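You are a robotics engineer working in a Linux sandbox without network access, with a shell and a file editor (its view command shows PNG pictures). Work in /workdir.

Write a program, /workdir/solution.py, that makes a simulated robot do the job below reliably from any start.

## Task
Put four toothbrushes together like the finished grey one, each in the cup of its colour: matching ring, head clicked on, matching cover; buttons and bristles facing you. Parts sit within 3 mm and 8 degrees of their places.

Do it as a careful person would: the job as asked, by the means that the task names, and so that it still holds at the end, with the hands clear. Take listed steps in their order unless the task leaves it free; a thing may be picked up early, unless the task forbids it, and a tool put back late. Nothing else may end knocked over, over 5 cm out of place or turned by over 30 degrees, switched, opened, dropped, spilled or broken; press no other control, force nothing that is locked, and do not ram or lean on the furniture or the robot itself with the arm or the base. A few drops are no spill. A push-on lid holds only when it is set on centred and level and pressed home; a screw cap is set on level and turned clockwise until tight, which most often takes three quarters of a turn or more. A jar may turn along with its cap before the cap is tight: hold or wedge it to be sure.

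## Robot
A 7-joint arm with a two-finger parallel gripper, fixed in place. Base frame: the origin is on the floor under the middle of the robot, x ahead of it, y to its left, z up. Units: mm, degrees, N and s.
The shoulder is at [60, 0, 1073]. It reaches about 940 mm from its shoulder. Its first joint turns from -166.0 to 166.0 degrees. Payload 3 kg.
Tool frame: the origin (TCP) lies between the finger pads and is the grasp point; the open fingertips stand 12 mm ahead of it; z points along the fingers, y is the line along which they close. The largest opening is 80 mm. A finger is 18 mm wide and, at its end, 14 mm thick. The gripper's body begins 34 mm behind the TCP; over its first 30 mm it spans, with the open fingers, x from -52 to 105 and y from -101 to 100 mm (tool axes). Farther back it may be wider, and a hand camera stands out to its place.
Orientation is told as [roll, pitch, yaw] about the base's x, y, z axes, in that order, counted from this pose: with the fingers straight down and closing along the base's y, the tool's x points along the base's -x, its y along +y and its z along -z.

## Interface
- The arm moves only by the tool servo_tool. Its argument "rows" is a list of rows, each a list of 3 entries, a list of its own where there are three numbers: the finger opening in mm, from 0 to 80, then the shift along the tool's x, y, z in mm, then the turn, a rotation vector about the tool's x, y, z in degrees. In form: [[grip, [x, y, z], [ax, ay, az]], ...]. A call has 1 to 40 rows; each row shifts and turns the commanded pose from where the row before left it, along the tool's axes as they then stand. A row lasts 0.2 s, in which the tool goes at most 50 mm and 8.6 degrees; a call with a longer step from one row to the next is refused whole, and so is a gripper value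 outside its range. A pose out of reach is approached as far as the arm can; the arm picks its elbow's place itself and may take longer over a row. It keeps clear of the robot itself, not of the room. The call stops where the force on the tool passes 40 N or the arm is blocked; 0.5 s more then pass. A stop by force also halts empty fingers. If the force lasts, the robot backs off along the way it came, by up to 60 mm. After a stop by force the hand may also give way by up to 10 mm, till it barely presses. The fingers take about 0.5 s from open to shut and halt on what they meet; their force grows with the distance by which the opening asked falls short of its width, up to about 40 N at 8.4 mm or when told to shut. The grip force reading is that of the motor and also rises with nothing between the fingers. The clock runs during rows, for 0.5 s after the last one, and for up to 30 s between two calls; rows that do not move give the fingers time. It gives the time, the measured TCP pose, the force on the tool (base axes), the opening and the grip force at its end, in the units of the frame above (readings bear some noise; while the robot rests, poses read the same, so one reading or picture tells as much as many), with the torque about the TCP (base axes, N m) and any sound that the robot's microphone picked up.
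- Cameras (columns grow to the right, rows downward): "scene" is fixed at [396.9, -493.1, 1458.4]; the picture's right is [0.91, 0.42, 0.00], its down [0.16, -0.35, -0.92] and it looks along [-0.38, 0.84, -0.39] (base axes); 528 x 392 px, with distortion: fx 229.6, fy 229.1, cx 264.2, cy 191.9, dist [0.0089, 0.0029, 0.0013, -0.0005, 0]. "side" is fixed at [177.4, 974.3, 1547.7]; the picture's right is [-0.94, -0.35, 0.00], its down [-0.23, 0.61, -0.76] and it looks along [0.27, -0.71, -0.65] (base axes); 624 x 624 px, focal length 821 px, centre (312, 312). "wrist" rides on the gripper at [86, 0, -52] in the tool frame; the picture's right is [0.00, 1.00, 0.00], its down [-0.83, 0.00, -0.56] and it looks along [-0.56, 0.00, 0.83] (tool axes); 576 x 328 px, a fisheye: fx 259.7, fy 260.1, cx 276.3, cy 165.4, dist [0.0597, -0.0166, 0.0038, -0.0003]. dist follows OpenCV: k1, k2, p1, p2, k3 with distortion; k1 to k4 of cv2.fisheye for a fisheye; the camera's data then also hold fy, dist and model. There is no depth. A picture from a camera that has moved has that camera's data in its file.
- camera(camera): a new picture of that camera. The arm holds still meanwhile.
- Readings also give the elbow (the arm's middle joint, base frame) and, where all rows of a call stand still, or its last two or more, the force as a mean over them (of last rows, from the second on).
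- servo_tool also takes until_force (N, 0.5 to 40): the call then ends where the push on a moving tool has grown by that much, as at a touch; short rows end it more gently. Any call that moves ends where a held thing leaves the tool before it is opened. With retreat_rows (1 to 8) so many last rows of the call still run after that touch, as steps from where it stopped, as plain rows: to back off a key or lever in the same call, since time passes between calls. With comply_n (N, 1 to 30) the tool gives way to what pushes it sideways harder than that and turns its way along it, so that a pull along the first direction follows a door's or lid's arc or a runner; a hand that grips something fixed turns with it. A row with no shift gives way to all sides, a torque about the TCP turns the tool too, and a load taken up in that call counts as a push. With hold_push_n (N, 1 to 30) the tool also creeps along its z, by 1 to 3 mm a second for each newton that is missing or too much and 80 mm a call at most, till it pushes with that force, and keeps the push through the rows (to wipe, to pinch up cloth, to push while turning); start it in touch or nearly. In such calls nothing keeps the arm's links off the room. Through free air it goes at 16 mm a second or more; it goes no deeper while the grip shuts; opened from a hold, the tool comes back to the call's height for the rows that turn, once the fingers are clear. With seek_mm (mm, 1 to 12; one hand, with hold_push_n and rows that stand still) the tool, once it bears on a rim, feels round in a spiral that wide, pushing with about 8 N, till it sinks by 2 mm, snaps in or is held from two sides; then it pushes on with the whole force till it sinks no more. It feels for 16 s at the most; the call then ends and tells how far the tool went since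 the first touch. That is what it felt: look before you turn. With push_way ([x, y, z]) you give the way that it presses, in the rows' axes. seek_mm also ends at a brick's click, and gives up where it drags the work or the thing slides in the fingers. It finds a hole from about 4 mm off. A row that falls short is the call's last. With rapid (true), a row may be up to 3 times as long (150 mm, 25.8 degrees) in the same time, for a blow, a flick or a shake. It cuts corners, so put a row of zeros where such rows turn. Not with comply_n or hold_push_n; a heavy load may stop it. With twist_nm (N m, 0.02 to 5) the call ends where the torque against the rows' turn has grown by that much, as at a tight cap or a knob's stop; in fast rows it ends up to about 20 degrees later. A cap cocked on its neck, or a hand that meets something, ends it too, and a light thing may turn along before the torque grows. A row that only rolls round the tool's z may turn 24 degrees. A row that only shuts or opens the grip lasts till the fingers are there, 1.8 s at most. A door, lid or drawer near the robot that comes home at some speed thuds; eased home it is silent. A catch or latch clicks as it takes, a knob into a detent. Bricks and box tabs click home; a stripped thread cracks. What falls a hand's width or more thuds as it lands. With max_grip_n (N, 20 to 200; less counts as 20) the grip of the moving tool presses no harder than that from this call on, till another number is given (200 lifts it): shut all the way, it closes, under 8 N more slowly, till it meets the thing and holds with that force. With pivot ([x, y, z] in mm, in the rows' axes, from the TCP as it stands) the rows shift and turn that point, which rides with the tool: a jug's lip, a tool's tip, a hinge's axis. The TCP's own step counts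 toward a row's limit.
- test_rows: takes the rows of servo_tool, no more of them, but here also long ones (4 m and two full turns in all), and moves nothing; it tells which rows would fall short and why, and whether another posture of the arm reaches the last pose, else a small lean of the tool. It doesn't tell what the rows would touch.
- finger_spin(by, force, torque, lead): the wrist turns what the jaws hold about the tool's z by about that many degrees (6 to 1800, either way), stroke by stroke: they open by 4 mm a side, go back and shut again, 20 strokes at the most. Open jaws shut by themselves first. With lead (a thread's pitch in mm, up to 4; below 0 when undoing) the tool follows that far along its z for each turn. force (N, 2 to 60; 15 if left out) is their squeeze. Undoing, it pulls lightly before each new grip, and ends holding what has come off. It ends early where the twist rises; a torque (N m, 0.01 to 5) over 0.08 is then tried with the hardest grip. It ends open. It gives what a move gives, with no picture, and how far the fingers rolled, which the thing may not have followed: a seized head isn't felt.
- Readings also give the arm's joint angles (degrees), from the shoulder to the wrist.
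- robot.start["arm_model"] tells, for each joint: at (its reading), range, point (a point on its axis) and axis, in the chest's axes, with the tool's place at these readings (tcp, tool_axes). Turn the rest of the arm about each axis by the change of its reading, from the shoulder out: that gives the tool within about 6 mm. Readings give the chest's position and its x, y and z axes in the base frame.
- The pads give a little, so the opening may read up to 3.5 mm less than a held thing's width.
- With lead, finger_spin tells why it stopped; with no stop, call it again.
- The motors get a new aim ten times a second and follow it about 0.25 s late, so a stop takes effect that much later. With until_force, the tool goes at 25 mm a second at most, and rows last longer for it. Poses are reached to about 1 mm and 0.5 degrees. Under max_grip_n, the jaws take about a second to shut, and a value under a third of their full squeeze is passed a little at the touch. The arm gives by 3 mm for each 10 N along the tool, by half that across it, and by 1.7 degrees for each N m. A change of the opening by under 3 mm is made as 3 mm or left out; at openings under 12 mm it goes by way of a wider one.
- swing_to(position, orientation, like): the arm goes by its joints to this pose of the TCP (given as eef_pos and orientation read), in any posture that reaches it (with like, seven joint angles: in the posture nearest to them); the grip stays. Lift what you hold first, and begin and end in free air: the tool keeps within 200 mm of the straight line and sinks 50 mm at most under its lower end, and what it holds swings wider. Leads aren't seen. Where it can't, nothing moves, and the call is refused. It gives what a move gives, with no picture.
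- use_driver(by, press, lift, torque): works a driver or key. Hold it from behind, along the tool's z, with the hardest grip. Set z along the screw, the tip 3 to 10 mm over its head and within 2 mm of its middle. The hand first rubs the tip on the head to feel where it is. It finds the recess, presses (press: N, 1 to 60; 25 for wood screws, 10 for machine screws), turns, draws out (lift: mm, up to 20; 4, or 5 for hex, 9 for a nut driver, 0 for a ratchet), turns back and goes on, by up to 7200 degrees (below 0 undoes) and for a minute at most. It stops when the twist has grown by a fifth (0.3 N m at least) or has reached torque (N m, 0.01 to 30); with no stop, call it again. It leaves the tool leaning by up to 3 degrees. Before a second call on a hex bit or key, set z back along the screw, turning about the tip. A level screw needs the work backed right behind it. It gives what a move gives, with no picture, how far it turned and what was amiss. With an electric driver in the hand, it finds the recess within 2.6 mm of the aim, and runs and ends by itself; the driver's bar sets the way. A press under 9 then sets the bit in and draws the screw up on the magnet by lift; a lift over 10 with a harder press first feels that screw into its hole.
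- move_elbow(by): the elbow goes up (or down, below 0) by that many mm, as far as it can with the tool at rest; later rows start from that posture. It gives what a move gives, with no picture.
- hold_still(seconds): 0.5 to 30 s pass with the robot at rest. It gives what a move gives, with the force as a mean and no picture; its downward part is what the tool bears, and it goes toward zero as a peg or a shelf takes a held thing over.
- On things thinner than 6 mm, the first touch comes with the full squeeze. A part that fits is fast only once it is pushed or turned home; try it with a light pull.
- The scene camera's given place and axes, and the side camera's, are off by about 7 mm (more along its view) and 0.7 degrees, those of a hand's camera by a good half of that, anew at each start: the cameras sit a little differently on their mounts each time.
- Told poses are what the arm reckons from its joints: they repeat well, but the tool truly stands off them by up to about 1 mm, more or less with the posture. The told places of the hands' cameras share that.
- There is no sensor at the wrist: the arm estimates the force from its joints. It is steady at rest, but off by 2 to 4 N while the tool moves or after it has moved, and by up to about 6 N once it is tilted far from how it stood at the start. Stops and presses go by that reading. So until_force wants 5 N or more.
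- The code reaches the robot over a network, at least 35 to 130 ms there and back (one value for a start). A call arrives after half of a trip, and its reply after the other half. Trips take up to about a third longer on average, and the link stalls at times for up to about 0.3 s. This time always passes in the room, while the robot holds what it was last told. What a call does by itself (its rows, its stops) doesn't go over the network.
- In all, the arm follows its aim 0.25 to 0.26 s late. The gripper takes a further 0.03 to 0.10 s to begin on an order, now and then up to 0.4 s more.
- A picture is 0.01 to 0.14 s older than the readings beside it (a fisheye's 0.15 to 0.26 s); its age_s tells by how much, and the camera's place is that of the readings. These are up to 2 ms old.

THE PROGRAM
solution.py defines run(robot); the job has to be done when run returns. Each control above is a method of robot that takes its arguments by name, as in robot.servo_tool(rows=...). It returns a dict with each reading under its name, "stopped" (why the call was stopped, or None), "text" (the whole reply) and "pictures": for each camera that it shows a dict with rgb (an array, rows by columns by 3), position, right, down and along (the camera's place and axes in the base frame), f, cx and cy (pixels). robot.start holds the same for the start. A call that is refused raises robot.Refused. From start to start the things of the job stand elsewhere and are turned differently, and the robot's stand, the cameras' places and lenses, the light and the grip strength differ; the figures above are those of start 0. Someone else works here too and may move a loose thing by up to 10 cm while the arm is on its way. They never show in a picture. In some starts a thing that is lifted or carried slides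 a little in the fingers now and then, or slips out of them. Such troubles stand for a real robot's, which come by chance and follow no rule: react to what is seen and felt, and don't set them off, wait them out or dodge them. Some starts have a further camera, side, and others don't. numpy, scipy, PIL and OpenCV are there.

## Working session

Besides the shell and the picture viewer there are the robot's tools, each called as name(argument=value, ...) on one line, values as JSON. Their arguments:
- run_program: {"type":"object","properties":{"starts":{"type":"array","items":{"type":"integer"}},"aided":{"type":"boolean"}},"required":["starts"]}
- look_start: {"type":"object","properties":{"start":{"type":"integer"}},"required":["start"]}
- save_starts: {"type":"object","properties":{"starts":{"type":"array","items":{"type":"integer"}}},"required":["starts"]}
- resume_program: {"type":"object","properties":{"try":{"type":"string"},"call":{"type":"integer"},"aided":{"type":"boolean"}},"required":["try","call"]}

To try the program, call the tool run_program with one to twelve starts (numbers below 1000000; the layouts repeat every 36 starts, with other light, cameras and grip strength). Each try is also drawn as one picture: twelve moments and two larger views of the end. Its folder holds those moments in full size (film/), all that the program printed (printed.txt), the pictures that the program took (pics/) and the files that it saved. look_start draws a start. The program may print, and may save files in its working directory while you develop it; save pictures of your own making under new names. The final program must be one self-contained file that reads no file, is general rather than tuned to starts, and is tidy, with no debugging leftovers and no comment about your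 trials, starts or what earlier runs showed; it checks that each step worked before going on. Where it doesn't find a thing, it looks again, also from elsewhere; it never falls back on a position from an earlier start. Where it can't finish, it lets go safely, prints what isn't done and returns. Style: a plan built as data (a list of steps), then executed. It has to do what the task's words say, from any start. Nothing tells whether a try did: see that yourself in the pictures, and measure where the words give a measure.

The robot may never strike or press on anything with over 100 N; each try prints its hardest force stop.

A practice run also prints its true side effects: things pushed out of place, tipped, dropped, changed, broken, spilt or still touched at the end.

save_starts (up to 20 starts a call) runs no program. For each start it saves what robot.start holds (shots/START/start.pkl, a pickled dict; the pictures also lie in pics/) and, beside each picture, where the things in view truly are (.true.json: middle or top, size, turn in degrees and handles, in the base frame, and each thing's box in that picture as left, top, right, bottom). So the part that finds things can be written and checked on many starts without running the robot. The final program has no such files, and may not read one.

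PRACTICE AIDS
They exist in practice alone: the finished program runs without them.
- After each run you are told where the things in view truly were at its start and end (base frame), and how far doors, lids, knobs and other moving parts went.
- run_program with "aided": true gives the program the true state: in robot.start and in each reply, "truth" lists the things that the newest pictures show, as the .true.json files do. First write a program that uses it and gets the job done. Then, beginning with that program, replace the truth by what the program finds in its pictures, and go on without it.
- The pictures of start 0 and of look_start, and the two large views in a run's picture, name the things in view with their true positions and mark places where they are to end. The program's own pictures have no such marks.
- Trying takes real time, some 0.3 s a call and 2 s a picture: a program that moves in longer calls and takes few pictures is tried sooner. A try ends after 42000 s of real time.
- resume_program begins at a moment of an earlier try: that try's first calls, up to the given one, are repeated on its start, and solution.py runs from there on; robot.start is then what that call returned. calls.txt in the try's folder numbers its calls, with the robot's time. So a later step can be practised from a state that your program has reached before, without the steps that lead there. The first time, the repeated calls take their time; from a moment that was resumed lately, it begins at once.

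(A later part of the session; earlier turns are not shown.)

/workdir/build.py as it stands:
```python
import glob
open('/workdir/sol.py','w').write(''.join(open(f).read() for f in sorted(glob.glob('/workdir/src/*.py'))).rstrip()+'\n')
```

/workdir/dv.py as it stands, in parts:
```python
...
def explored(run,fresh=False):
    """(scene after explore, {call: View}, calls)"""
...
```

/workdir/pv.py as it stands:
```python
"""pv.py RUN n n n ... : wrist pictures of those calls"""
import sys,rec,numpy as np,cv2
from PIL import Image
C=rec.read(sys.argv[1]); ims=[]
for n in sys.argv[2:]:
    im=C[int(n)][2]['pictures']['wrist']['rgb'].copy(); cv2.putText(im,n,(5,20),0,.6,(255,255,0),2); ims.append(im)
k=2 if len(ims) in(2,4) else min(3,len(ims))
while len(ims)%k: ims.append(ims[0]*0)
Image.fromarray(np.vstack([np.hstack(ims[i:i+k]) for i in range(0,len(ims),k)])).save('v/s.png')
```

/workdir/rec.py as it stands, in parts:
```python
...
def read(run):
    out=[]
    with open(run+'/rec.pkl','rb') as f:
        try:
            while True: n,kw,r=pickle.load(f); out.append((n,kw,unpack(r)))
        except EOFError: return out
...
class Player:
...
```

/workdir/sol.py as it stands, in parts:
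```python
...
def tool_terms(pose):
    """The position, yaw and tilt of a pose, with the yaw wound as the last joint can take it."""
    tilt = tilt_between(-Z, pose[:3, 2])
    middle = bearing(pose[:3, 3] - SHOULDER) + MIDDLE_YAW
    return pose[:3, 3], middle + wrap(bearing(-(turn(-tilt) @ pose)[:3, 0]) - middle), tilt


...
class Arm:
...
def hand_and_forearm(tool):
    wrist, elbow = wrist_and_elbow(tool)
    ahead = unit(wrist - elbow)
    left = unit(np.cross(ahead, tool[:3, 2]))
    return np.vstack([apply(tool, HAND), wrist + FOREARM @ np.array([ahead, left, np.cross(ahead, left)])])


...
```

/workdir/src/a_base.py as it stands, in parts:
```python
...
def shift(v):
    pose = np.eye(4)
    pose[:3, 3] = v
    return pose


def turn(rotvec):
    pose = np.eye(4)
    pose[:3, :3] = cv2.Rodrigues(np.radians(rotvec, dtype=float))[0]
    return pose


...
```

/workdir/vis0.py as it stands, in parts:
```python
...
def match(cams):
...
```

run_program(starts=[7,9,2,11], aided=true)

```text
start 7: the program ran to its end; ended at 1276 s after 639 calls; force stops 0; side effects: none; picture: runs/015_start7/film.png
truly, at the start (base frame, mm): toothbrush handle middle [501.0, 627.0, 950.0], turned -42.0 degrees; marker ring middle [298.0, 539.0, 864.0], turned 84.0 degrees; bristle cover middle [403.0, 436.0, 874.0], turned -38.0 degrees; toothbrush handle middle [459.0, 665.0, 950.0], turned -42.0 degrees; marker ring middle [486.0, 419.0, 864.0], turned 4.0 degrees; bristle cover middle [428.0, 474.0, 882.0], turned 136.0 degrees; toothbrush handle middle [418.0, 702.0, 950.0], turned -42.0 degrees; marker ring middle [455.0, 378.0, 864.0], turned 105.0 degrees; bristle cover middle [370.0, 459.0, 874.0], turned 51.0 degrees; toothbrush handle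 middle [543.0, 590.0, 950.0], turned -42.0 degrees; marker ring middle [324.0, 507.0, 864.0], turned 115.0 degrees; bristle cover middle [595.0, 546.0, 874.0], turned 12.0 degrees; brush head middle [381.0, 661.0, 910.0], turned -42.0 degrees; brush head middle [423.0, 624.0, 910.0], turned -42.0 degrees; brush head middle [465.0, 587.0, 910.0], turned -42.0 degrees; brush head middle [507.0, 549.0, 910.0], turned -42.0 degrees
truly, at the end (base frame, mm): toothbrush handle middle [501.0, 627.0, 950.0], turned -43.0 degrees; marker ring middle [298.0, 539.0, 864.0], turned 84.0 degrees; bristle cover middle [403.0, 436.0, 874.0], turned -38.0 degrees; toothbrush handle middle [597.0, 421.0, 958.0], turned -49.0 degrees; marker ring middle [486.0, 419.0, 864.0], turned 4.0 degrees; bristle cover middle [428.0, 473.0, 882.0], turned 136.0 degrees; toothbrush handle middle [418.0, 701.0, 950.0], turned -42.0 degrees; marker ring middle [455.0, 378.0, 864.0], turned 105.0 degrees; bristle cover middle [370.0, 459.0, 874.0], turned 51.0 degrees; toothbrush handle middle [667.0, 350.0, 958.0], turned -46.0 degrees; marker ring middle [668.0, 350.0, 1015.0], turned 114.0 degrees; bristle cover middle [665.0, 347.0, 1092.0], turned 135.0 degrees; brush head middle [381.0, 661.0, 910.0], turned -42.0 degrees; brush head middle [423.0, 624.0, 910.0], turned -42.0 degrees; brush head middle [465.0, 587.0, 910.0], turned -42.0 degrees; brush head middle [666.0, 348.0, 1062.0], turned -45.0 degrees

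start 9: the program ran to its end; ended at 1689 s after 931 calls; force stops 4, the hardest at 575 N; side effects: none; picture: runs/015_start9/film.png
truly, at the start (base frame, mm): toothbrush handle middle [432.0, 541.0, 950.0], turned -45.0 degrees; marker ring middle [495.0, 468.0, 864.0], turned 142.0 degrees; bristle cover middle [246.0, 570.0, 874.0], turned -64.0 degrees; toothbrush handle middle [392.0, 581.0, 950.0], turned -45.0 degrees; marker ring middle [403.0, 433.0, 872.0], turned -73.0 degrees; bristle cover middle [465.0, 281.0, 874.0], turned 109.0 degrees; toothbrush handle middle [353.0, 620.0, 950.0], turned -45.0 degrees; marker ring middle [296.0, 400.0, 864.0], turned 3.0 degrees; bristle cover middle [566.0, 413.0, 874.0], turned 116.0 degrees; toothbrush handle middle [471.0, 502.0, 950.0], turned -45.0 degrees; marker ring middle [240.0, 446.0, 864.0], turned 17.0 degrees; bristle cover middle [415.0, 305.0, 874.0], turned 116.0 degrees; brush head middle [314.0, 582.0, 910.0], turned -45.0 degrees; brush head middle [354.0, 542.0, 910.0], turned -45.0 degrees; brush head middle [393.0, 503.0, 910.0], turned -45.0 degrees; brush head middle [433.0, 463.0, 910.0], turned -45.0 degrees
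truly, at the end (base frame, mm): toothbrush handle middle [491.0, 385.0, 958.0], turned -46.0 degrees; marker ring middle [495.0, 468.0, 864.0], turned 142.0 degrees; bristle cover middle [246.0, 570.0, 874.0], turned -64.0 degrees; toothbrush handle middle [527.0, 351.0, 958.0], turned -45.0 degrees; marker ring middle [528.0, 351.0, 1015.0], turned -179.0 degrees; bristle cover middle [472.0, 284.0, 874.0], turned 171.0 degrees; toothbrush handle middle [561.0, 315.0, 958.0], turned -45.0 degrees; marker ring middle [561.0, 315.0, 1015.0], turned 48.0 degrees; bristle cover middle [558.0, 312.0, 1092.0], turned -45.0 degrees; toothbrush handle middle [597.0, 279.0, 958.0], turned -45.0 degrees; marker ring middle [597.0, 280.0, 1015.0], turned 48.0 degrees; bristle cover middle [594.0, 276.0, 1092.0], turned 135.0 degrees; brush head middle [314.0, 582.0, 910.0], turned -45.0 degrees; brush head middle [525.0, 349.0, 1062.0], turned -45.0 degrees; brush head middle [560.0, 313.0, 1062.0], turned -45.0 degrees; brush head middle [595.0, 277.0, 1062.0], turned -45.0 degrees

start 2: the program ran to its end; ended at 581 s after 300 calls; force stops 0; side effects: none; picture: runs/015_start2/film.png
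truly, at the start (base frame, mm): toothbrush handle middle [503.0, 470.0, 950.0], turned -45.0 degrees; marker ring middle [410.0, 402.0, 872.0], turned 4.0 degrees; bristle cover middle [395.0, 308.0, 870.0], turned -69.0 degrees; toothbrush handle middle [463.0, 510.0, 950.0], turned -45.0 degrees; marker ring middle [468.0, 324.0, 872.0], turned -180.0 degrees; bristle cover middle [344.0, 347.0, 874.0], turned -131.0 degrees; toothbrush handle middle [423.0, 550.0, 950.0], turned -45.0 degrees; marker ring middle [486.0, 243.0, 864.0], turned 57.0 degrees; bristle cover middle [509.0, 212.0, 874.0], turned -62.0 degrees; toothbrush handle middle [542.0, 431.0, 950.0], turned -45.0 degrees; marker ring middle [330.0, 472.0, 872.0], turned -126.0 degrees; bristle cover middle [628.0, 402.0, 874.0], turned 73.0 degrees; brush head middle [385.0, 511.0, 910.0], turned -45.0 degrees; brush head middle [424.0, 471.0, 910.0], turned -45.0 degrees; brush head middle [464.0, 432.0, 910.0], turned -45.0 degrees; brush head middle [504.0, 392.0, 910.0], turned -45.0 degrees
truly, at the end (base frame, mm): toothbrush handle middle [562.0, 315.0, 958.0], turned -46.0 degrees; marker ring middle [562.0, 314.0, 1015.0], turned -56.0 degrees; bristle cover middle [395.0, 308.0, 870.0], turned -69.0 degrees; toothbrush handle middle [597.0, 279.0, 958.0], turned -45.0 degrees; marker ring middle [597.0, 280.0, 1015.0], turned -119.0 degrees; bristle cover middle [344.0, 347.0, 874.0], turned -131.0 degrees; toothbrush handle middle [633.0, 245.0, 958.0], turned -45.0 degrees; marker ring middle [634.0, 245.0, 1015.0], turned 62.0 degrees; bristle cover middle [509.0, 212.0, 874.0], turned -62.0 degrees; toothbrush handle middle [668.0, 208.0, 958.0], turned -45.0 degrees; marker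 ring middle [668.0, 208.0, 1015.0], turned -142.0 degrees; bristle cover middle [628.0, 402.0, 874.0], turned 73.0 degrees; brush head middle [385.0, 511.0, 910.0], turned -45.0 degrees; brush head middle [424.0, 471.0, 910.0], turned -45.0 degrees; brush head middle [464.0, 432.0, 910.0], turned -45.0 degrees; brush head middle [504.0, 392.0, 910.0], turned -45.0 degrees

start 11: the program ran to its end; ended at 1608 s after 828 calls; force stops 2, the hardest at 53 N; side effects: none; picture: runs/015_start11/film.png
truly, at the start (base frame, mm): toothbrush handle middle [467.0, 506.0, 950.0], turned -45.0 degrees; marker ring middle [361.0, 477.0, 872.0], turned 161.0 degrees; bristle cover middle [347.0, 357.0, 878.0], turned -84.0 degrees; toothbrush handle middle [428.0, 545.0, 950.0], turned -45.0 degrees; marker ring middle [317.0, 402.0, 869.0], turned -26.0 degrees; bristle cover middle [316.0, 513.0, 882.0], turned -45.0 degrees; toothbrush handle middle [388.0, 585.0, 950.0], turned -45.0 degrees; marker ring middle [455.0, 238.0, 864.0], turned 85.0 degrees; bristle cover middle [431.0, 318.0, 870.0], turned -150.0 degrees; toothbrush handle middle [507.0, 466.0, 950.0], turned -45.0 degrees; marker ring middle [407.0, 423.0, 872.0], turned -108.0 degrees; bristle cover middle [570.0, 422.0, 874.0], turned -15.0 degrees; brush head middle [350.0, 546.0, 910.0], turned -45.0 degrees; brush head middle [389.0, 507.0, 910.0], turned -45.0 degrees; brush head middle [429.0, 467.0, 910.0], turned -45.0 degrees; brush head middle [468.0, 427.0, 910.0], turned -45.0 degrees
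truly, at the end (base frame, mm): toothbrush handle middle [527.0, 350.0, 958.0], turned -45.0 degrees; marker ring middle [527.0, 351.0, 1015.0], turned 40.0 degrees; bristle cover middle [386.0, 537.0, 878.0], turned -95.0 degrees; toothbrush handle middle [562.0, 315.0, 958.0], turned -47.0 degrees; marker ring middle [562.0, 315.0, 1015.0], turned 155.0 degrees; bristle cover middle [560.0, 312.0, 1092.0], turned -45.0 degrees; toothbrush handle middle [597.0, 279.0, 958.0], turned -45.0 degrees; marker ring middle [598.0, 279.0, 1015.0], turned 114.0 degrees; bristle cover middle [375.0, 432.0, 882.0], turned 122.0 degrees; toothbrush handle middle [633.0, 243.0, 958.0], turned -45.0 degrees; marker ring middle [634.0, 244.0, 1015.0], turned 117.0 degrees; bristle cover middle [397.0, 361.0, 878.0], turned 0.0 degrees; brush head middle [525.0, 348.0, 1062.0], turned -45.0 degrees; brush head middle [560.0, 313.0, 1062.0], turned -45.0 degrees; brush head middle [595.0, 277.0, 1062.0], turned -45.0 degrees; brush head middle [631.0, 242.0, 1062.0], turned -45.0 degrees
```

```bash
cd /workdir; cat >> lg.py <<'E'
E
cat > lg.py <<'E'
"""compact log: lg.py [-s] RUN...  (-s: only steps with setbacks)"""
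import sys,re
for r in [a for a in sys.argv[1:] if a[0]!='-']:
    s=open(r+'/log.txt').read()
    s=s.replace('[0. 0. 0.] ','').replace('\n   ',' | ').replace('fit_on ','').replace('; the commanded pose is now the measured one','').replace(' (the readings are from after the stop)','')
    s=re.sub(r' \[[-\d.]+, [-\d.]+, ([-\d.]+)\]',r'',s); s=re.sub(r'(?<![\d])-?0\.(?=[ \]])','0',s); s=re.sub(r'(?<![\d])0\.(?=\d)','.',s); s=re.sub(' +',' ',s).replace('[ ','[').replace(' ]',']').replace(' [0 0 0]','')
    s=re.sub(r'\nSETBACK (\d+) [a-z ]+ -',r' !!\1',s); s=re.sub(r'\n(put_back|withdraw) \d+(?=\n)','',s); s=re.sub(r'\nreview \d+ \| lost \[\]','',s); s=re.sub(r'\n[\d\.inf ]*(?=\n)','',s)
    print('==',r)
    for l in s.split('\n'):
        if '-s' not in sys.argv or '!!' in l or 'Not' in l or 'Error' in l or 'lost' in l: print(l if len(l)<330 else l[:200]+' ... '+l[-110:])
E
python lg.py -s runs/015_start9 runs/015_start2
```

```text
== runs/015_start9
teal ring teal 174 !!178 the arm fell short (stopped in row 28: the force on the tool passed its limit at 51 N)
review 179 | lost ['yellow cover']
teal ring teal 207 | grasp 31 16 [(132, 20), (-5, 20)] !!215 something is in the way of the fingers
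teal ring teal 244 !!248 the arm fell short (stopped in row 29: the force on the tool passed its limit at 52 N)
teal ring teal 277 !!281 the arm fell short (stopped in row 28: the force on the tool passed its limit at 52 N)
yellow cover yellow 409 !!409 there is no room to grasp it
yellow cover yellow 455 !!455 there is no room to grasp it
set_aside yellow cover 484 | grasp 12 16 [(60, 0), (90, 0)] !!495 the arm fell short (stopped in row 5: the held thing left the tool)
pink cover pink 577 | grasp 10 23 [(20, 0), (45, 0)] !!585 the fingers closed to 26 mm
pink cover pink 615 | grasp 10 16 [(78, 10), (-45, 10)] | hold .62 [.4 0 2.3] [0 .1 0] | hold .59 [-.1 -.1 -.3] | short 22.4 [.9 -.2] | short 22.2 [.1 .6] | short 20.7 [2. 0 0] [2.3 .1] | short 20.7 [ ...  0] [1.7 -3.6] | short 20.8 [3.5 -2. 0] [3.3 -1.4] | short 20.7 [3.5 -2. 0] [3.7 -2.2] !!685 it does not go on
pink cover pink 719 | grasp 12 16 [(78, 20), (-45, 20)] | hold .34 [-.4 -.1 -1.2] | hold .28 [-.1 -.1 -.1] | short 24.3 [-.3 .9] | short 24.2 [.1 -.6] | short 24.5 [2. 0 0] [2.5 .4] | short 24.3 [2. 0 ...  0] [1.9 -3.5] | short 24.1 [3.5 -2. 0] [3.4 -2.4] | short 24.2 [3.5 -2. 0] [3.4 -1.8] !!789 it does not go on
pink cover pink 823 | grasp 9 16 [(81, 2), (-45, 10)] | hold .32 [0 -.1 -.5] | hold .32 [-.1 -.1 -.6] | short 24.2 [0 .5] | short 24.3 [.2 -.2] | short 24.5 [2. 0 0] [2.3 .1] | short 24.5 [2. 0 0] [2. ...  0] [1.8 -3.3] | short 26.6 [3.5 -2. 0] [3.3 -1.6] | short 26.9 [3.5 -2. 0] [3.8 -2.2] !!896 it does not go on
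Not done: the pink brush lacks its cover.
Not done: the teal brush lacks its ring, head, cover.
== runs/015_start2
white head blue 177 !!177 there is no room to grasp it
white head blue 208 !!208 there is no room to grasp it
white head blue 239 !!239 there is no room to grasp it
white head blue 270 !!270 there is no room to grasp it
Not done: the blue brush lacks its head, cover.
Not done: the yellow brush lacks its head, cover.
Not done: the pink brush lacks its head, cover.
Not done: the teal brush lacks its head, cover.
```

```bash
cd /workdir && grep -n "limit" runs/015_start9/log.txt runs/015_start11/log.txt | cut -c1-170; python tl.py runs/015_start9 | grep -B3 -A1 "at 575" | cut -c1-200;  python tl.py runs/015_start9 175 179 | cut -c1-200; python tl.py runs/015_start2 177 178; python lg.py -s runs/015_start7 runs/015_start11
```

```text
runs/015_start9/log.txt:47:SETBACK 178 fit on teal ring - the arm fell short (stopped in row 28: the force on the tool passed its limit at 51 N (the readings are from aft
runs/015_start9/log.txt:66:SETBACK 248 fit on teal ring - the arm fell short (stopped in row 29: the force on the tool passed its limit at 52 N (the readings are from aft
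runs/015_start9/log.txt:75:SETBACK 281 fit on teal ring - the arm fell short (stopped in row 28: the force on the tool passed its limit at 52 N (the readings are from aft
runs/015_start11/log.txt:116:SETBACK 357 fit on white head - the arm fell short (stopped in row 18: the force on the tool passed its limit at 40 N (the readings are from 
582 camera 
583 servo 9 6 t 1112.1 [464.5, 281.8, 906.3] [0.5, 0.0, 19.5] F [0.0, 0.6, 0.2] w 29.7 0.1  
584 servo 9 6 t 1114.4 [464.6, 282.1, 882.0] [-0.2, 0.3, 19.6] F [0.1, 0.3, -0.2] w 29.7 0.0  
585 servo 4  t 1115.3 [470.0, 287.7, 888.7] [0.4, -0.9, 19.6] F [-0.4, -0.3, -0.3] w 26.3 33.8 stopped in row 1: the force on the tool passed its limit at 575 N (the readings are from after the stop);
586 servo 4  t 1116.8 [470.1, 287.6, 889.5] [0.4, -0.9, 19.6] F [-1.4, 0.2, -1.7] w 38.4 0.0  
175 test_rows 
176 servo 24  t 369.5 [494.8, 467.6, 921.2] [0.2, 0.0, -129.7] F [0.9, 1.0, -0.5] w 31.9 0.0  
177 camera 
178 servo 29  t 375.8 [495.9, 468.7, 931.1] [0.4, -19.6, 132.2] F [0.2, 0.0, -1.7] w 31.9 0.2 stopped in row 28: the force on the tool passed its limit at 51 N (the readings are from after the stop); 
179 servo 10  t 378.6 [496.1, 467.0, 1156.9] [-0.3, -0.6, 132.1] F [0.2, -0.4, -1.1] w 31.9 0.0  
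177 camera 
178 servo 9  t 365.0 [626.3, 166.5, 1158.1] [-0.3, 0.1, 45.1] F [-0.6, 0.7, -0.7] w 29.6 0.1  
== runs/015_start7
yellow handle yellow 78 | grasp 25 116 [(-12, 40), (-15, 40)] !!86 the fingers closed to 22 mm
yellow handle yellow 116 | grasp 25 116 [(-12, 40), (-15, 40)] !!124 the fingers closed to 22 mm
yellow handle yellow 154 | grasp 25 116 [(-12, 40), (-15, 40)] !!162 the fingers closed to 22 mm
yellow handle yellow 192 | grasp 25 116 [(-12, 40), (-15, 40)] !!200 the fingers closed to 22 mm
teal handle teal 247 | grasp 26 116 [(168, 40), (165, 40)] !!255 the fingers closed to 22 mm
teal handle teal 285 | grasp 26 116 [(168, 40), (165, 40)] !!293 the fingers closed to 22 mm
teal handle teal 323 | grasp 26 116 [(168, 40), (165, 40)] !!331 the fingers closed to 22 mm
teal handle teal 361 | grasp 26 116 [(168, 40), (165, 40)] !!369 the fingers closed to 22 mm
pink ring pink 416 | grasp 10 14 [(180, 0), (60, 0)] !!425 something is in the way of the fingers
pink ring pink 454 | grasp 10 14 [(180, 0), (60, 0)] !!462 something is in the way of the fingers
pink ring pink 491 | grasp 10 14 [(180, 0), (60, 0)] !!499 something is in the way of the fingers
pink ring pink 528 | grasp 10 14 [(180, 0), (60, 0)] !!536 something is in the way of the fingers
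blue cover blue 586 !!591 it is not where it was
review 592 | lost ['blue cover']
Not done: the yellow brush lacks its handle, ring, head, cover.
Not done: the pink brush lacks its ring, head, cover.
Not done: the teal brush lacks its handle, ring, head, cover.
== runs/015_start11
set_aside blue cover 73 !!78 it is not where it was
review 79 | lost ['blue cover']
set_aside pink ring 212 !!212 there is no room to grasp it
review 213 | lost ['yellow cover']
set_aside blue cover 312 | grasp 12 16 [(82, 10), (60, 10)] | hold .99 [.1 .1 -1.5] [0 -.6 0] !!323 the arm fell short (stopped in row 19: the held thing left the tool)
white head yellow 355 !!357 the arm fell short (stopped in row 18: the force on the tool passed its limit at 40 N)
blue cover blue 503 !!503 there is no room to grasp it
review 504 | lost ['yellow cover']
blue cover blue 549 !!549 there is no room to grasp it
set_aside yellow cover 578 !!578 there is no room to grasp it
set_aside yellow cover 607 !!607 there is no room to grasp it
set_aside yellow cover 636 !!636 there is no room to grasp it
set_aside yellow cover 665 !!665 there is no room to grasp it
teal cover teal 711 !!711 there is no room to grasp it
teal cover teal 740 !!740 there is no room to grasp it
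teal cover teal 769 !!769 there is no room to grasp it
teal cover teal 798 !!798 there is no room to grasp it
Not done: the blue brush lacks its cover.
Not done: the yellow brush lacks its cover.
Not done: the teal brush lacks its cover.
```

```bash
cd /workdir && python tl.py runs/015_start9 -c | grep -v "handle\|head" | cut -c1-120 | head -30; python pv.py runs/015_start9 177 580 582 618 620 625
```

```text
      66 bristle cover [567. 413. 924.] {'yaw': 116.0, 'tilt': 0}
      68 bristle cover [310. 467. 934.] {'yaw': 150.0, 'tilt': 0}
      74 bristle cover [309. 467. 882.] {'yaw': 150.0, 'tilt': 0}
      125 bristle cover [262. 525. 877.] {'yaw': -133.0, 'tilt': 90}
      132 marker ring [239. 446. 914.] {'yaw': 17.0, 'tilt': 0}
      134 marker ring [ 597.  280. 1066.] {'yaw': 47.0, 'tilt': 0}
      139 marker ring [ 597.  280. 1015.] {'yaw': 48.0, 'tilt': 0}
      149 marker ring [295. 400. 914.] {'yaw': 3.0, 'tilt': 0}
      151 marker ring [ 563.  316. 1064.] {'yaw': 48.0, 'tilt': 0}
      156 marker ring [ 561.  316. 1015.] {'yaw': 48.0, 'tilt': 0}
      167 marker ring [402. 432. 923.] {'yaw': -73.0, 'tilt': 0}
      167 bristle cover [262. 525. 877.] {'yaw': -177.0, 'tilt': 90}
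      169 marker ring [ 528.  350. 1065.] {'yaw': -178.0, 'tilt': 0}
      174 marker ring [ 527.  351. 1015.] {'yaw': -178.0, 'tilt': 0}
178 None stopped in row 28: the force on the tool passed its limit at 51 N (the readings are from after the stop); the c
248 None stopped in row 29: the force on the tool passed its limit at 52 N (the readings are from after the stop); the c
281 None stopped in row 28: the force on the tool passed its limit at 52 N (the readings are from after the stop); the c
      315 bristle cover [262. 525. 877.] {'yaw': -129.0, 'tilt': 90}
327 snap stopped in row 8: the force on the tool changed by as much as was asked; the commanded pose now lies on the row
      342 bristle cover [262. 525. 877.] {'yaw': -122.0, 'tilt': 90}
348 snap stopped in row 7: the force on the tool changed by as much as was asked; the commanded pose now lies on the row
      366 bristle cover [262. 524. 926.] {'yaw': 35.0, 'tilt': 90}
      368 bristle cover [344. 415. 926.] {'yaw': 110.0, 'tilt': 90}
      373 bristle cover [344. 415. 877.] {'yaw': -125.0, 'tilt': 90}
389 snap stopped in row 8: the force on the tool changed by as much as was asked; the commanded pose now lies on the row
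      402 bristle cover [416. 305. 925.] {'yaw': 116.0, 'tilt': 0}
      404 bristle cover [ 593.  277. 1143.] {'yaw': 135.0, 'tilt': 0}
      409 bristle cover [ 594.  276. 1092.] {'yaw': 135.0, 'tilt': 2}
      450 bristle cover [343. 415. 927.] {'yaw': -46.0, 'tilt': 90}
      452 bristle cover [412. 517. 927.] {'yaw': 33.0, 'tilt': 90}
```

View /workdir/v/s.png

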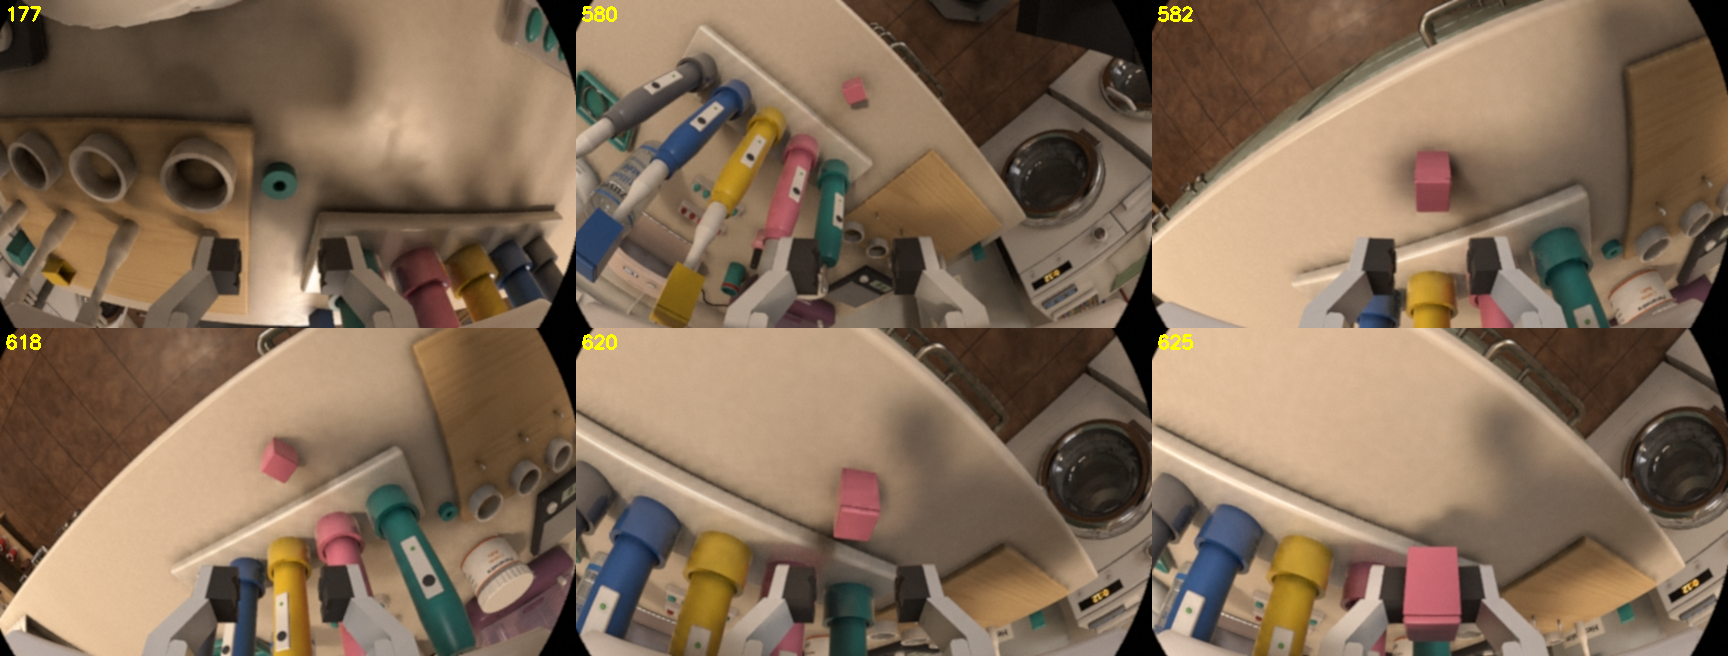

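```bash
cd /workdir && cat > t16.py <<'E'
import rec,glob,re
for run in sorted(glob.glob('runs/01[345]*')):
    C=rec.read(run); steps=[(int(l.split()[-1]),l.split()[2]) for l in open(run+'/log.txt') if re.match('fit_on|set_aside',l)]
    out={}
    for i,(n,kw,r) in enumerate(C):
        if n=='servo_tool' and len(kw['rows'])==4 and kw['rows'][0]==[0,[0,0,0],[0,0,0]]:
            k=[s for j,s in steps if j<i][-1]; out.setdefault(k,[]).append(r['gripper_width']); f=r['grasp_force']
    print(run,f,{k:v[:7] for k,v in out.items()})
C=rec.read('runs/015_start9')
for i in range(74,126):
    if C[i][0]=='camera': print(i,[t['centre'] for t in C[i][2]['truth'] if 'cover' in t['name'] and t['centre'][0]<330 and t['centre'][1]<560],end=' ')
print(C[585][2]['text'])
E
python t16.py; cat > solution.py <<'E'
def run(robot):
    for k in range(2):
        r=robot.servo_tool(rows=[[0,[0,0,0],[0,0,0]]]*4)
        print(r['stopped'],r['gripper_width'],r['grasp_force'])
        if r['stopped']: return
        r=robot.servo_tool(rows=[[29.5,[0,0,0],[0,0,0]]]*4)
E
```

```text
runs/013_start3 31.0 {'handle': [21.8, 22.1, 22.1, 22.1], 'ring': [17.7, 18.0, 17.0, 17.0], 'head': [11.9, 11.9, 11.9, 11.9], 'cover': [20.7, 20.7, 20.7, 20.7]}
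runs/014_start5 36.5 {'handle': [21.2, 22.0, 22.0, 22.0], 'ring': [17.8, 17.8, 17.8, 17.0], 'head': [12.0, 12.0, 12.0, 12.0, 12.0, 12.0], 'cover': [17.2, 20.5, 20.5]}
runs/014_start6 44.4 {'handle': [21.4, 21.8, 22.0, 22.0, 21.9, 22.7, 22.6], 'ring': [17.1, 17.5, 17.9], 'head': [11.2, 12.0], 'cover': [20.6, 17.6]}
runs/014_start7 36.0 {'handle': [21.4, 21.8, 21.8], 'cover': [17.7], 'ring': [18.0], 'head': [11.9]}
runs/014_start9 33.7 {'handle': [21.6, 22.1, 22.1, 23.0], 'cover': [17.6], 'ring': [17.4, 17.4, 17.6, 17.1]}
runs/015_start11 25.1 {'handle': [21.6, 24.0, 24.0, 24.0], 'cover': [17.2, 17.6, 28.8, 20.8, 20.0, 17.6, 17.6], 'ring': [18.0, 17.2, 17.2, 17.6, 17.6, 17.6], 'head': [12.0, 12.0, 12.0, 12.0]}
runs/015_start2 27.5 {'handle': [21.8, 24.1, 24.1, 24.1], 'ring': [17.7, 17.7, 17.3, 17.7]}
runs/015_start7 36.2 {'handle': [21.8, 22.4, 22.4, 22.4, 22.1, 21.8, 22.4], 'cover': [17.7, 20.7], 'ring': [17.7], 'head': [11.9]}
runs/015_start9 33.5 {'handle': [21.6, 24.4, 23.5, 23.8], 'cover': [17.6, 28.3, 17.6, 19.9, 19.9, 19.9, 20.7], 'ring': [17.4, 17.9, 16.8], 'head': [12.0, 12.0, 12.0]}
74 [[309.0, 467.0, 882.0]] 76 [[309.0, 467.0, 882.0]] 81 [[309.0, 467.0, 882.0]] 83 [[309.0, 467.0, 882.0]] 88 [[309.0, 467.0, 882.0]] 91 [[309.0, 467.0, 882.0]] 93 [[309.0, 467.0, 882.0]] 98 [[309.0, 467.0, 882.0]] 100 [[309.0, 467.0, 882.0]] 105 [[309.0, 467.0, 882.0]] 108 [[309.0, 467.0, 882.0]] 110 [[309.0, 467.0, 882.0]] 115 [[309.0, 467.0, 882.0]] 117 [[309.0, 467.0, 882.0]] 122 [[309.0, 467.0, 882.0]] 125 [[262.0, 525.0, 877.0]] t: 1115.3
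eef_pos: [470.0, 287.7, 888.7]
orientation: [0.4, -0.9, 19.6]
ft_force: [-0.4, -0.3, -0.3]
mean force: [0.86, 1.8, 2.6]
torque: [-0.06, 0.1, 0.12]
gripper_width: 26.3
grasp_force: 33.8
joint angles: [-37.7, 29.8, 70.9, 135.1, -43.9, 42.2, 45.9]
elbow: [251.0, -49.0, 1334.0]
joints allow a turn about the tool's z of: [90.0, -270.0]
chest position: [0.1, 0.1, 1073.2]
chest axes: [[1.0, 0.0, -0.0001], [0.0, 1.0, -0.0001], [0.0001, 0.0001, 1.0]]
stops so far: 4, the hardest at 575 N
stopped in row 1: the force on the tool passed its limit at 575 N (the readings are from after the stop); the commanded pose is now the measured one
```

resume_program(try="015_start9", call=584)

```text
start 9: the program ran to its end; ended at 1115 s after 1 calls; force stops 4, the hardest at 575 N; side effects: tb cover pink is still touched; picture: runs/016_start9/film.png
truly, at the start (base frame, mm): toothbrush handle middle [432.0, 541.0, 950.0], turned -45.0 degrees; marker ring middle [495.0, 468.0, 864.0], turned 142.0 degrees; bristle cover middle [246.0, 570.0, 874.0], turned -64.0 degrees; toothbrush handle middle [392.0, 581.0, 950.0], turned -45.0 degrees; marker ring middle [403.0, 433.0, 872.0], turned -73.0 degrees; bristle cover middle [465.0, 281.0, 874.0], turned 109.0 degrees; toothbrush handle middle [353.0, 620.0, 950.0], turned -45.0 degrees; marker ring middle [296.0, 400.0, 864.0], turned 3.0 degrees; bristle cover middle [566.0, 413.0, 874.0], turned 116.0 degrees; toothbrush handle middle [471.0, 502.0, 950.0], turned -45.0 degrees; marker ring middle [240.0, 446.0, 864.0], turned 17.0 degrees; bristle cover middle [415.0, 305.0, 874.0], turned 116.0 degrees; brush head middle [314.0, 582.0, 910.0], turned -45.0 degrees; brush head middle [354.0, 542.0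, 910.0], turned -45.0 degrees; brush head middle [393.0, 503.0, 910.0], turned -45.0 degrees; brush head middle [433.0, 463.0, 910.0], turned -45.0 degrees
truly, at the end (base frame, mm): toothbrush handle middle [491.0, 385.0, 958.0], turned -46.0 degrees; marker ring middle [495.0, 468.0, 864.0], turned 142.0 degrees; bristle cover middle [246.0, 570.0, 874.0], turned -64.0 degrees; toothbrush handle middle [527.0, 351.0, 958.0], turned -45.0 degrees; marker ring middle [527.0, 351.0, 1015.0], turned -178.0 degrees; bristle cover middle [471.0, 288.0, 878.0], turned 165.0 degrees; toothbrush handle middle [561.0, 315.0, 958.0], turned -45.0 degrees; marker ring middle [561.0, 315.0, 1015.0], turned 48.0 degrees; bristle cover middle [558.0, 312.0, 1092.0], turned -45.0 degrees; toothbrush handle middle [597.0, 279.0, 958.0], turned -45.0 degrees; marker ring middle [597.0, 280.0, 1015.0], turned 48.0 degrees; bristle cover middle [594.0, 276.0, 1092.0], turned 135.0 degrees; brush head middle [314.0, 582.0, 910.0], turned -45.0 degrees; brush head middle [525.0, 349.0, 1062.0], turned -45.0 degrees; brush head middle [560.0, 313.0, 1062.0], turned -45.0 degrees; brush head middle [595.0, 277.0, 1062.0], turned -45.0 degrees
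stopped in row 1: the force on the tool passed its limit at 575 N (the readings are from after the stop); the commanded pose is now the measured one 26.3 33.4
```

```bash
cd /workdir && cat > solution.py <<'E'
import numpy as np
def run(robot):
    rng=np.random.default_rng(0); z=[0,0,0]; out=[]; at=np.zeros(3)
    for k in range(120):
        r=robot.servo_tool(rows=[[0,z,z]]*4,max_grip_n=20)
        out.append((r['gripper_width'],r['grasp_force']))
        if r['stopped']: print(k,r['stopped']); break
        if k==0: print(r['t']-robot.start['t'])
        d=rng.normal(0,.5,3)*(0,1,1)
        r=robot.servo_tool(rows=[[29.5,z,z]]*2+[[29.5,(d-at).tolist(),z]]+[[29.5,z,z]]); at=d
    print(len(out),out[:4],np.min(out,0),np.max(out,0))
E
python tl.py runs/015_start9 120 127 | cut -c1-150
```

```text
120 servo 4  t 251.3 [491.7, 385.9, 992.5] [0.4, 40.2, 120.1] F [1.4, -1.2, -0.3] w 35.8 0.0  
121 servo 8  t 253.4 [491.8, 385.6, 1042.4] [0.4, 40.2, 120.1] F [-0.2, -1.3, -2.8] w 35.8 0.1  
122 camera 
      122 toothbrush handle [491. 385. 958.] {'yaw': -45.0, 'tilt': 0}
123 test_rows 
124 servo 18  t 262.1 [240.3, 445.6, 914.3] [0.0, -0.2, 119.9] F [0.2, -0.6, -0.4] w 30.8 0.1  
125 camera 
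      125 bristle cover [262. 525. 877.] {'yaw': -133.0, 'tilt': 90}
126 servo 15  t 266.0 [238.5, 446.4, 925.5] [-0.2, 19.9, 50.4] F [-0.6, -1.0, -1.7] w 30.8 0.1  
127 camera 
```

resume_program(try="015_start9", call=584)

```text
start 9: the program ran to its end; ended at 1518 s after 240 calls; force stops 0; side effects: none; picture: runs/017_start9/film.png
truly, at the start (base frame, mm): toothbrush handle middle [432.0, 541.0, 950.0], turned -45.0 degrees; marker ring middle [495.0, 468.0, 864.0], turned 142.0 degrees; bristle cover middle [246.0, 570.0, 874.0], turned -64.0 degrees; toothbrush handle middle [392.0, 581.0, 950.0], turned -45.0 degrees; marker ring middle [403.0, 433.0, 872.0], turned -73.0 degrees; bristle cover middle [465.0, 281.0, 874.0], turned 109.0 degrees; toothbrush handle middle [353.0, 620.0, 950.0], turned -45.0 degrees; marker ring middle [296.0, 400.0, 864.0], turned 3.0 degrees; bristle cover middle [566.0, 413.0, 874.0], turned 116.0 degrees; toothbrush handle middle [471.0, 502.0, 950.0], turned -45.0 degrees; marker ring middle [240.0, 446.0, 864.0], turned 17.0 degrees; bristle cover middle [415.0, 305.0, 874.0], turned 116.0 degrees; brush head middle [314.0, 582.0, 910.0], turned -45.0 degrees; brush head middle [354.0, 542.0, 910.0], turned -45.0 degrees; brush head middle [393.0, 503.0, 910.0], turned -45.0 degrees; brush head middle [433.0, 463.0, 910.0], turned -45.0 degrees
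truly, at the end (base frame, mm): toothbrush handle middle [491.0, 385.0, 958.0], turned -46.0 degrees; marker ring middle [495.0, 468.0, 864.0], turned 142.0 degrees; bristle cover middle [246.0, 570.0, 874.0], turned -64.0 degrees; toothbrush handle middle [527.0, 351.0, 958.0], turned -45.0 degrees; marker ring middle [527.0, 351.0, 1015.0], turned -178.0 degrees; bristle cover middle [455.0, 278.0, 874.0], turned 110.0 degrees; toothbrush handle middle [561.0, 315.0, 958.0], turned -45.0 degrees; marker ring middle [561.0, 315.0, 1015.0], turned 48.0 degrees; bristle cover middle [558.0, 312.0, 1092.0], turned -45.0 degrees; toothbrush handle middle [597.0, 279.0, 958.0], turned -45.0 degrees; marker ring middle [597.0, 280.0, 1015.0], turned 48.0 degrees; bristle cover middle [594.0, 276.0, 1092.0], turned 135.0 degrees; brush head middle [314.0, 582.0, 910.0], turned -45.0 degrees; brush head middle [525.0, 349.0, 1062.0], turned -45.0 degrees; brush head middle [560.0, 313.0, 1062.0], turned -45.0 degrees; brush head middle [595.0, 277.0, 1062.0], turned -45.0 degrees
1.7999999999999545
120 [(17.6, 19.7), (17.6, 20.2), (17.6, 20.3), (17.6, 20.1)] [17.6 19.3] [17.6 21.2]
```

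```bash
cd /workdir && cat > solution.py <<'E'
import numpy as np
def run(robot):
    rng=np.random.default_rng(0); z=[0,0,0]; out=[]; at=np.zeros(3)
    for k in range(120):
        d=rng.normal(0,.5,3)*(0,1,1)
        r=robot.servo_tool(rows=[[29.5,z,z]]*2+[[29.5,(d-at).tolist(),z]]+[[29.5,z,z]]); at=d
        r=robot.servo_tool(rows=[[0,z,z]]*4)
        out.append((r['gripper_width'],r['grasp_force']))
        if r['stopped']: print(k,r['stopped']); break
    print(len(out),out[:4],np.min(out,0),np.max(out,0))
E
cat > t17.py <<'E'
from dv import *
sc,V,C=explored('runs/015_start9')
a=Arm(rec.Player('runs/015_start9',1)); a.reading=C[121][2]; P=a.pose
c=np.array([309,467,890.])
for r in C[124][1]['rows']:
    P=P@shift(r[1])@turn(r[2]); H=hand_and_forearm(P); k=norm(H-c,axis=1).argmin(); t=tool_terms(P); print(t[0].round(),round(t[1]),round(norm(t[2])),(H[k]-c).round())
E
python t17.py;  python pv.py runs/015_start9 74 125 127
```

```text
[ 492.  386. 1072.] 120 40 [134. -31. 181.]
[ 492.  386. 1072.] 120 40 [134. -31. 181.]
[ 465.  392. 1072.] 120 36 [107. -25. 186.]
[ 465.  392. 1072.] 120 36 [107. -25. 186.]
[ 444.  397. 1062.] 120 33 [ 87. -20. 181.]
[ 444.  397. 1062.] 120 33 [ 87. -20. 181.]
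[ 416.  404. 1043.] 120 28 [ 59. -14. 166.]
[ 388.  411. 1023.] 120 24 [ 32.  -9. 151.]
[ 359.  417. 1003.] 120 19 [  4.  -3. 137.]
[331. 424. 983.] 120 15 [ 12. -18. 121.]
[303. 431. 964.] 120 10 [  3.  -2. 103.]
[275. 438. 944.] 120 6 [-3.  7. 86.]
[246. 445. 924.] 120 1 [ 1.  0. 67.]
[246. 445. 924.] 120 1 [ 1.  0. 67.]
[240. 446. 914.] 120 0 [ 3. -1. 57.]
[240. 446. 914.] 120 0 [ 3. -1. 57.]
[240. 446. 914.] 120 0 [ 3. -1. 57.]
[240. 446. 914.] 120 0 [ 3. -1. 57.]
```

resume_program(try="015_start9", call=584)

```text
start 9: the program ran to its end; ended at 1404 s after 188 calls; force stops 1, the hardest at 56 N; side effects: tb cover pink is still touched; picture: runs/018_start9/film.png
truly, at the start (base frame, mm): toothbrush handle middle [432.0, 541.0, 950.0], turned -45.0 degrees; marker ring middle [495.0, 468.0, 864.0], turned 142.0 degrees; bristle cover middle [246.0, 570.0, 874.0], turned -64.0 degrees; toothbrush handle middle [392.0, 581.0, 950.0], turned -45.0 degrees; marker ring middle [403.0, 433.0, 872.0], turned -73.0 degrees; bristle cover middle [465.0, 281.0, 874.0], turned 109.0 degrees; toothbrush handle middle [353.0, 620.0, 950.0], turned -45.0 degrees; marker ring middle [296.0, 400.0, 864.0], turned 3.0 degrees; bristle cover middle [566.0, 413.0, 874.0], turned 116.0 degrees; toothbrush handle middle [471.0, 502.0, 950.0], turned -45.0 degrees; marker ring middle [240.0, 446.0, 864.0], turned 17.0 degrees; bristle cover middle [415.0, 305.0, 874.0], turned 116.0 degrees; brush head middle [314.0, 582.0, 910.0], turned -45.0 degrees; brush head middle [354.0, 542.0, 910.0], turned -45.0 degrees; brush head middle [393.0, 503.0, 910.0], turned -45.0 degrees; brush head middle [433.0, 463.0, 910.0], turned -45.0 degrees
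truly, at the end (base frame, mm): toothbrush handle middle [491.0, 385.0, 958.0], turned -46.0 degrees; marker ring middle [495.0, 468.0, 864.0], turned 142.0 degrees; bristle cover middle [246.0, 570.0, 874.0], turned -64.0 degrees; toothbrush handle middle [527.0, 351.0, 958.0], turned -45.0 degrees; marker ring middle [527.0, 351.0, 1015.0], turned -178.0 degrees; bristle cover middle [465.0, 287.0, 876.0], turned 112.0 degrees; toothbrush handle middle [561.0, 315.0, 958.0], turned -45.0 degrees; marker ring middle [561.0, 315.0, 1015.0], turned 48.0 degrees; bristle cover middle [558.0, 312.0, 1092.0], turned -45.0 degrees; toothbrush handle middle [597.0, 279.0, 958.0], turned -45.0 degrees; marker ring middle [597.0, 280.0, 1015.0], turned 48.0 degrees; bristle cover middle [594.0, 276.0, 1092.0], turned 135.0 degrees; brush head middle [314.0, 582.0, 910.0], turned -45.0 degrees; brush head middle [525.0, 349.0, 1062.0], turned -45.0 degrees; brush head middle [560.0, 313.0, 1062.0], turned -45.0 degrees; brush head middle [595.0, 277.0, 1062.0], turned -45.0 degrees
93 stopped in row 1: the force on the tool passed its limit at 56 N (the readings are from after the stop); the commanded pose is now the measured one
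94 [(17.6, 33.8), (17.6, 34.1), (17.6, 33.9), (17.6, 34.5)] [17.6  6.9] [25.8 34.8]
```

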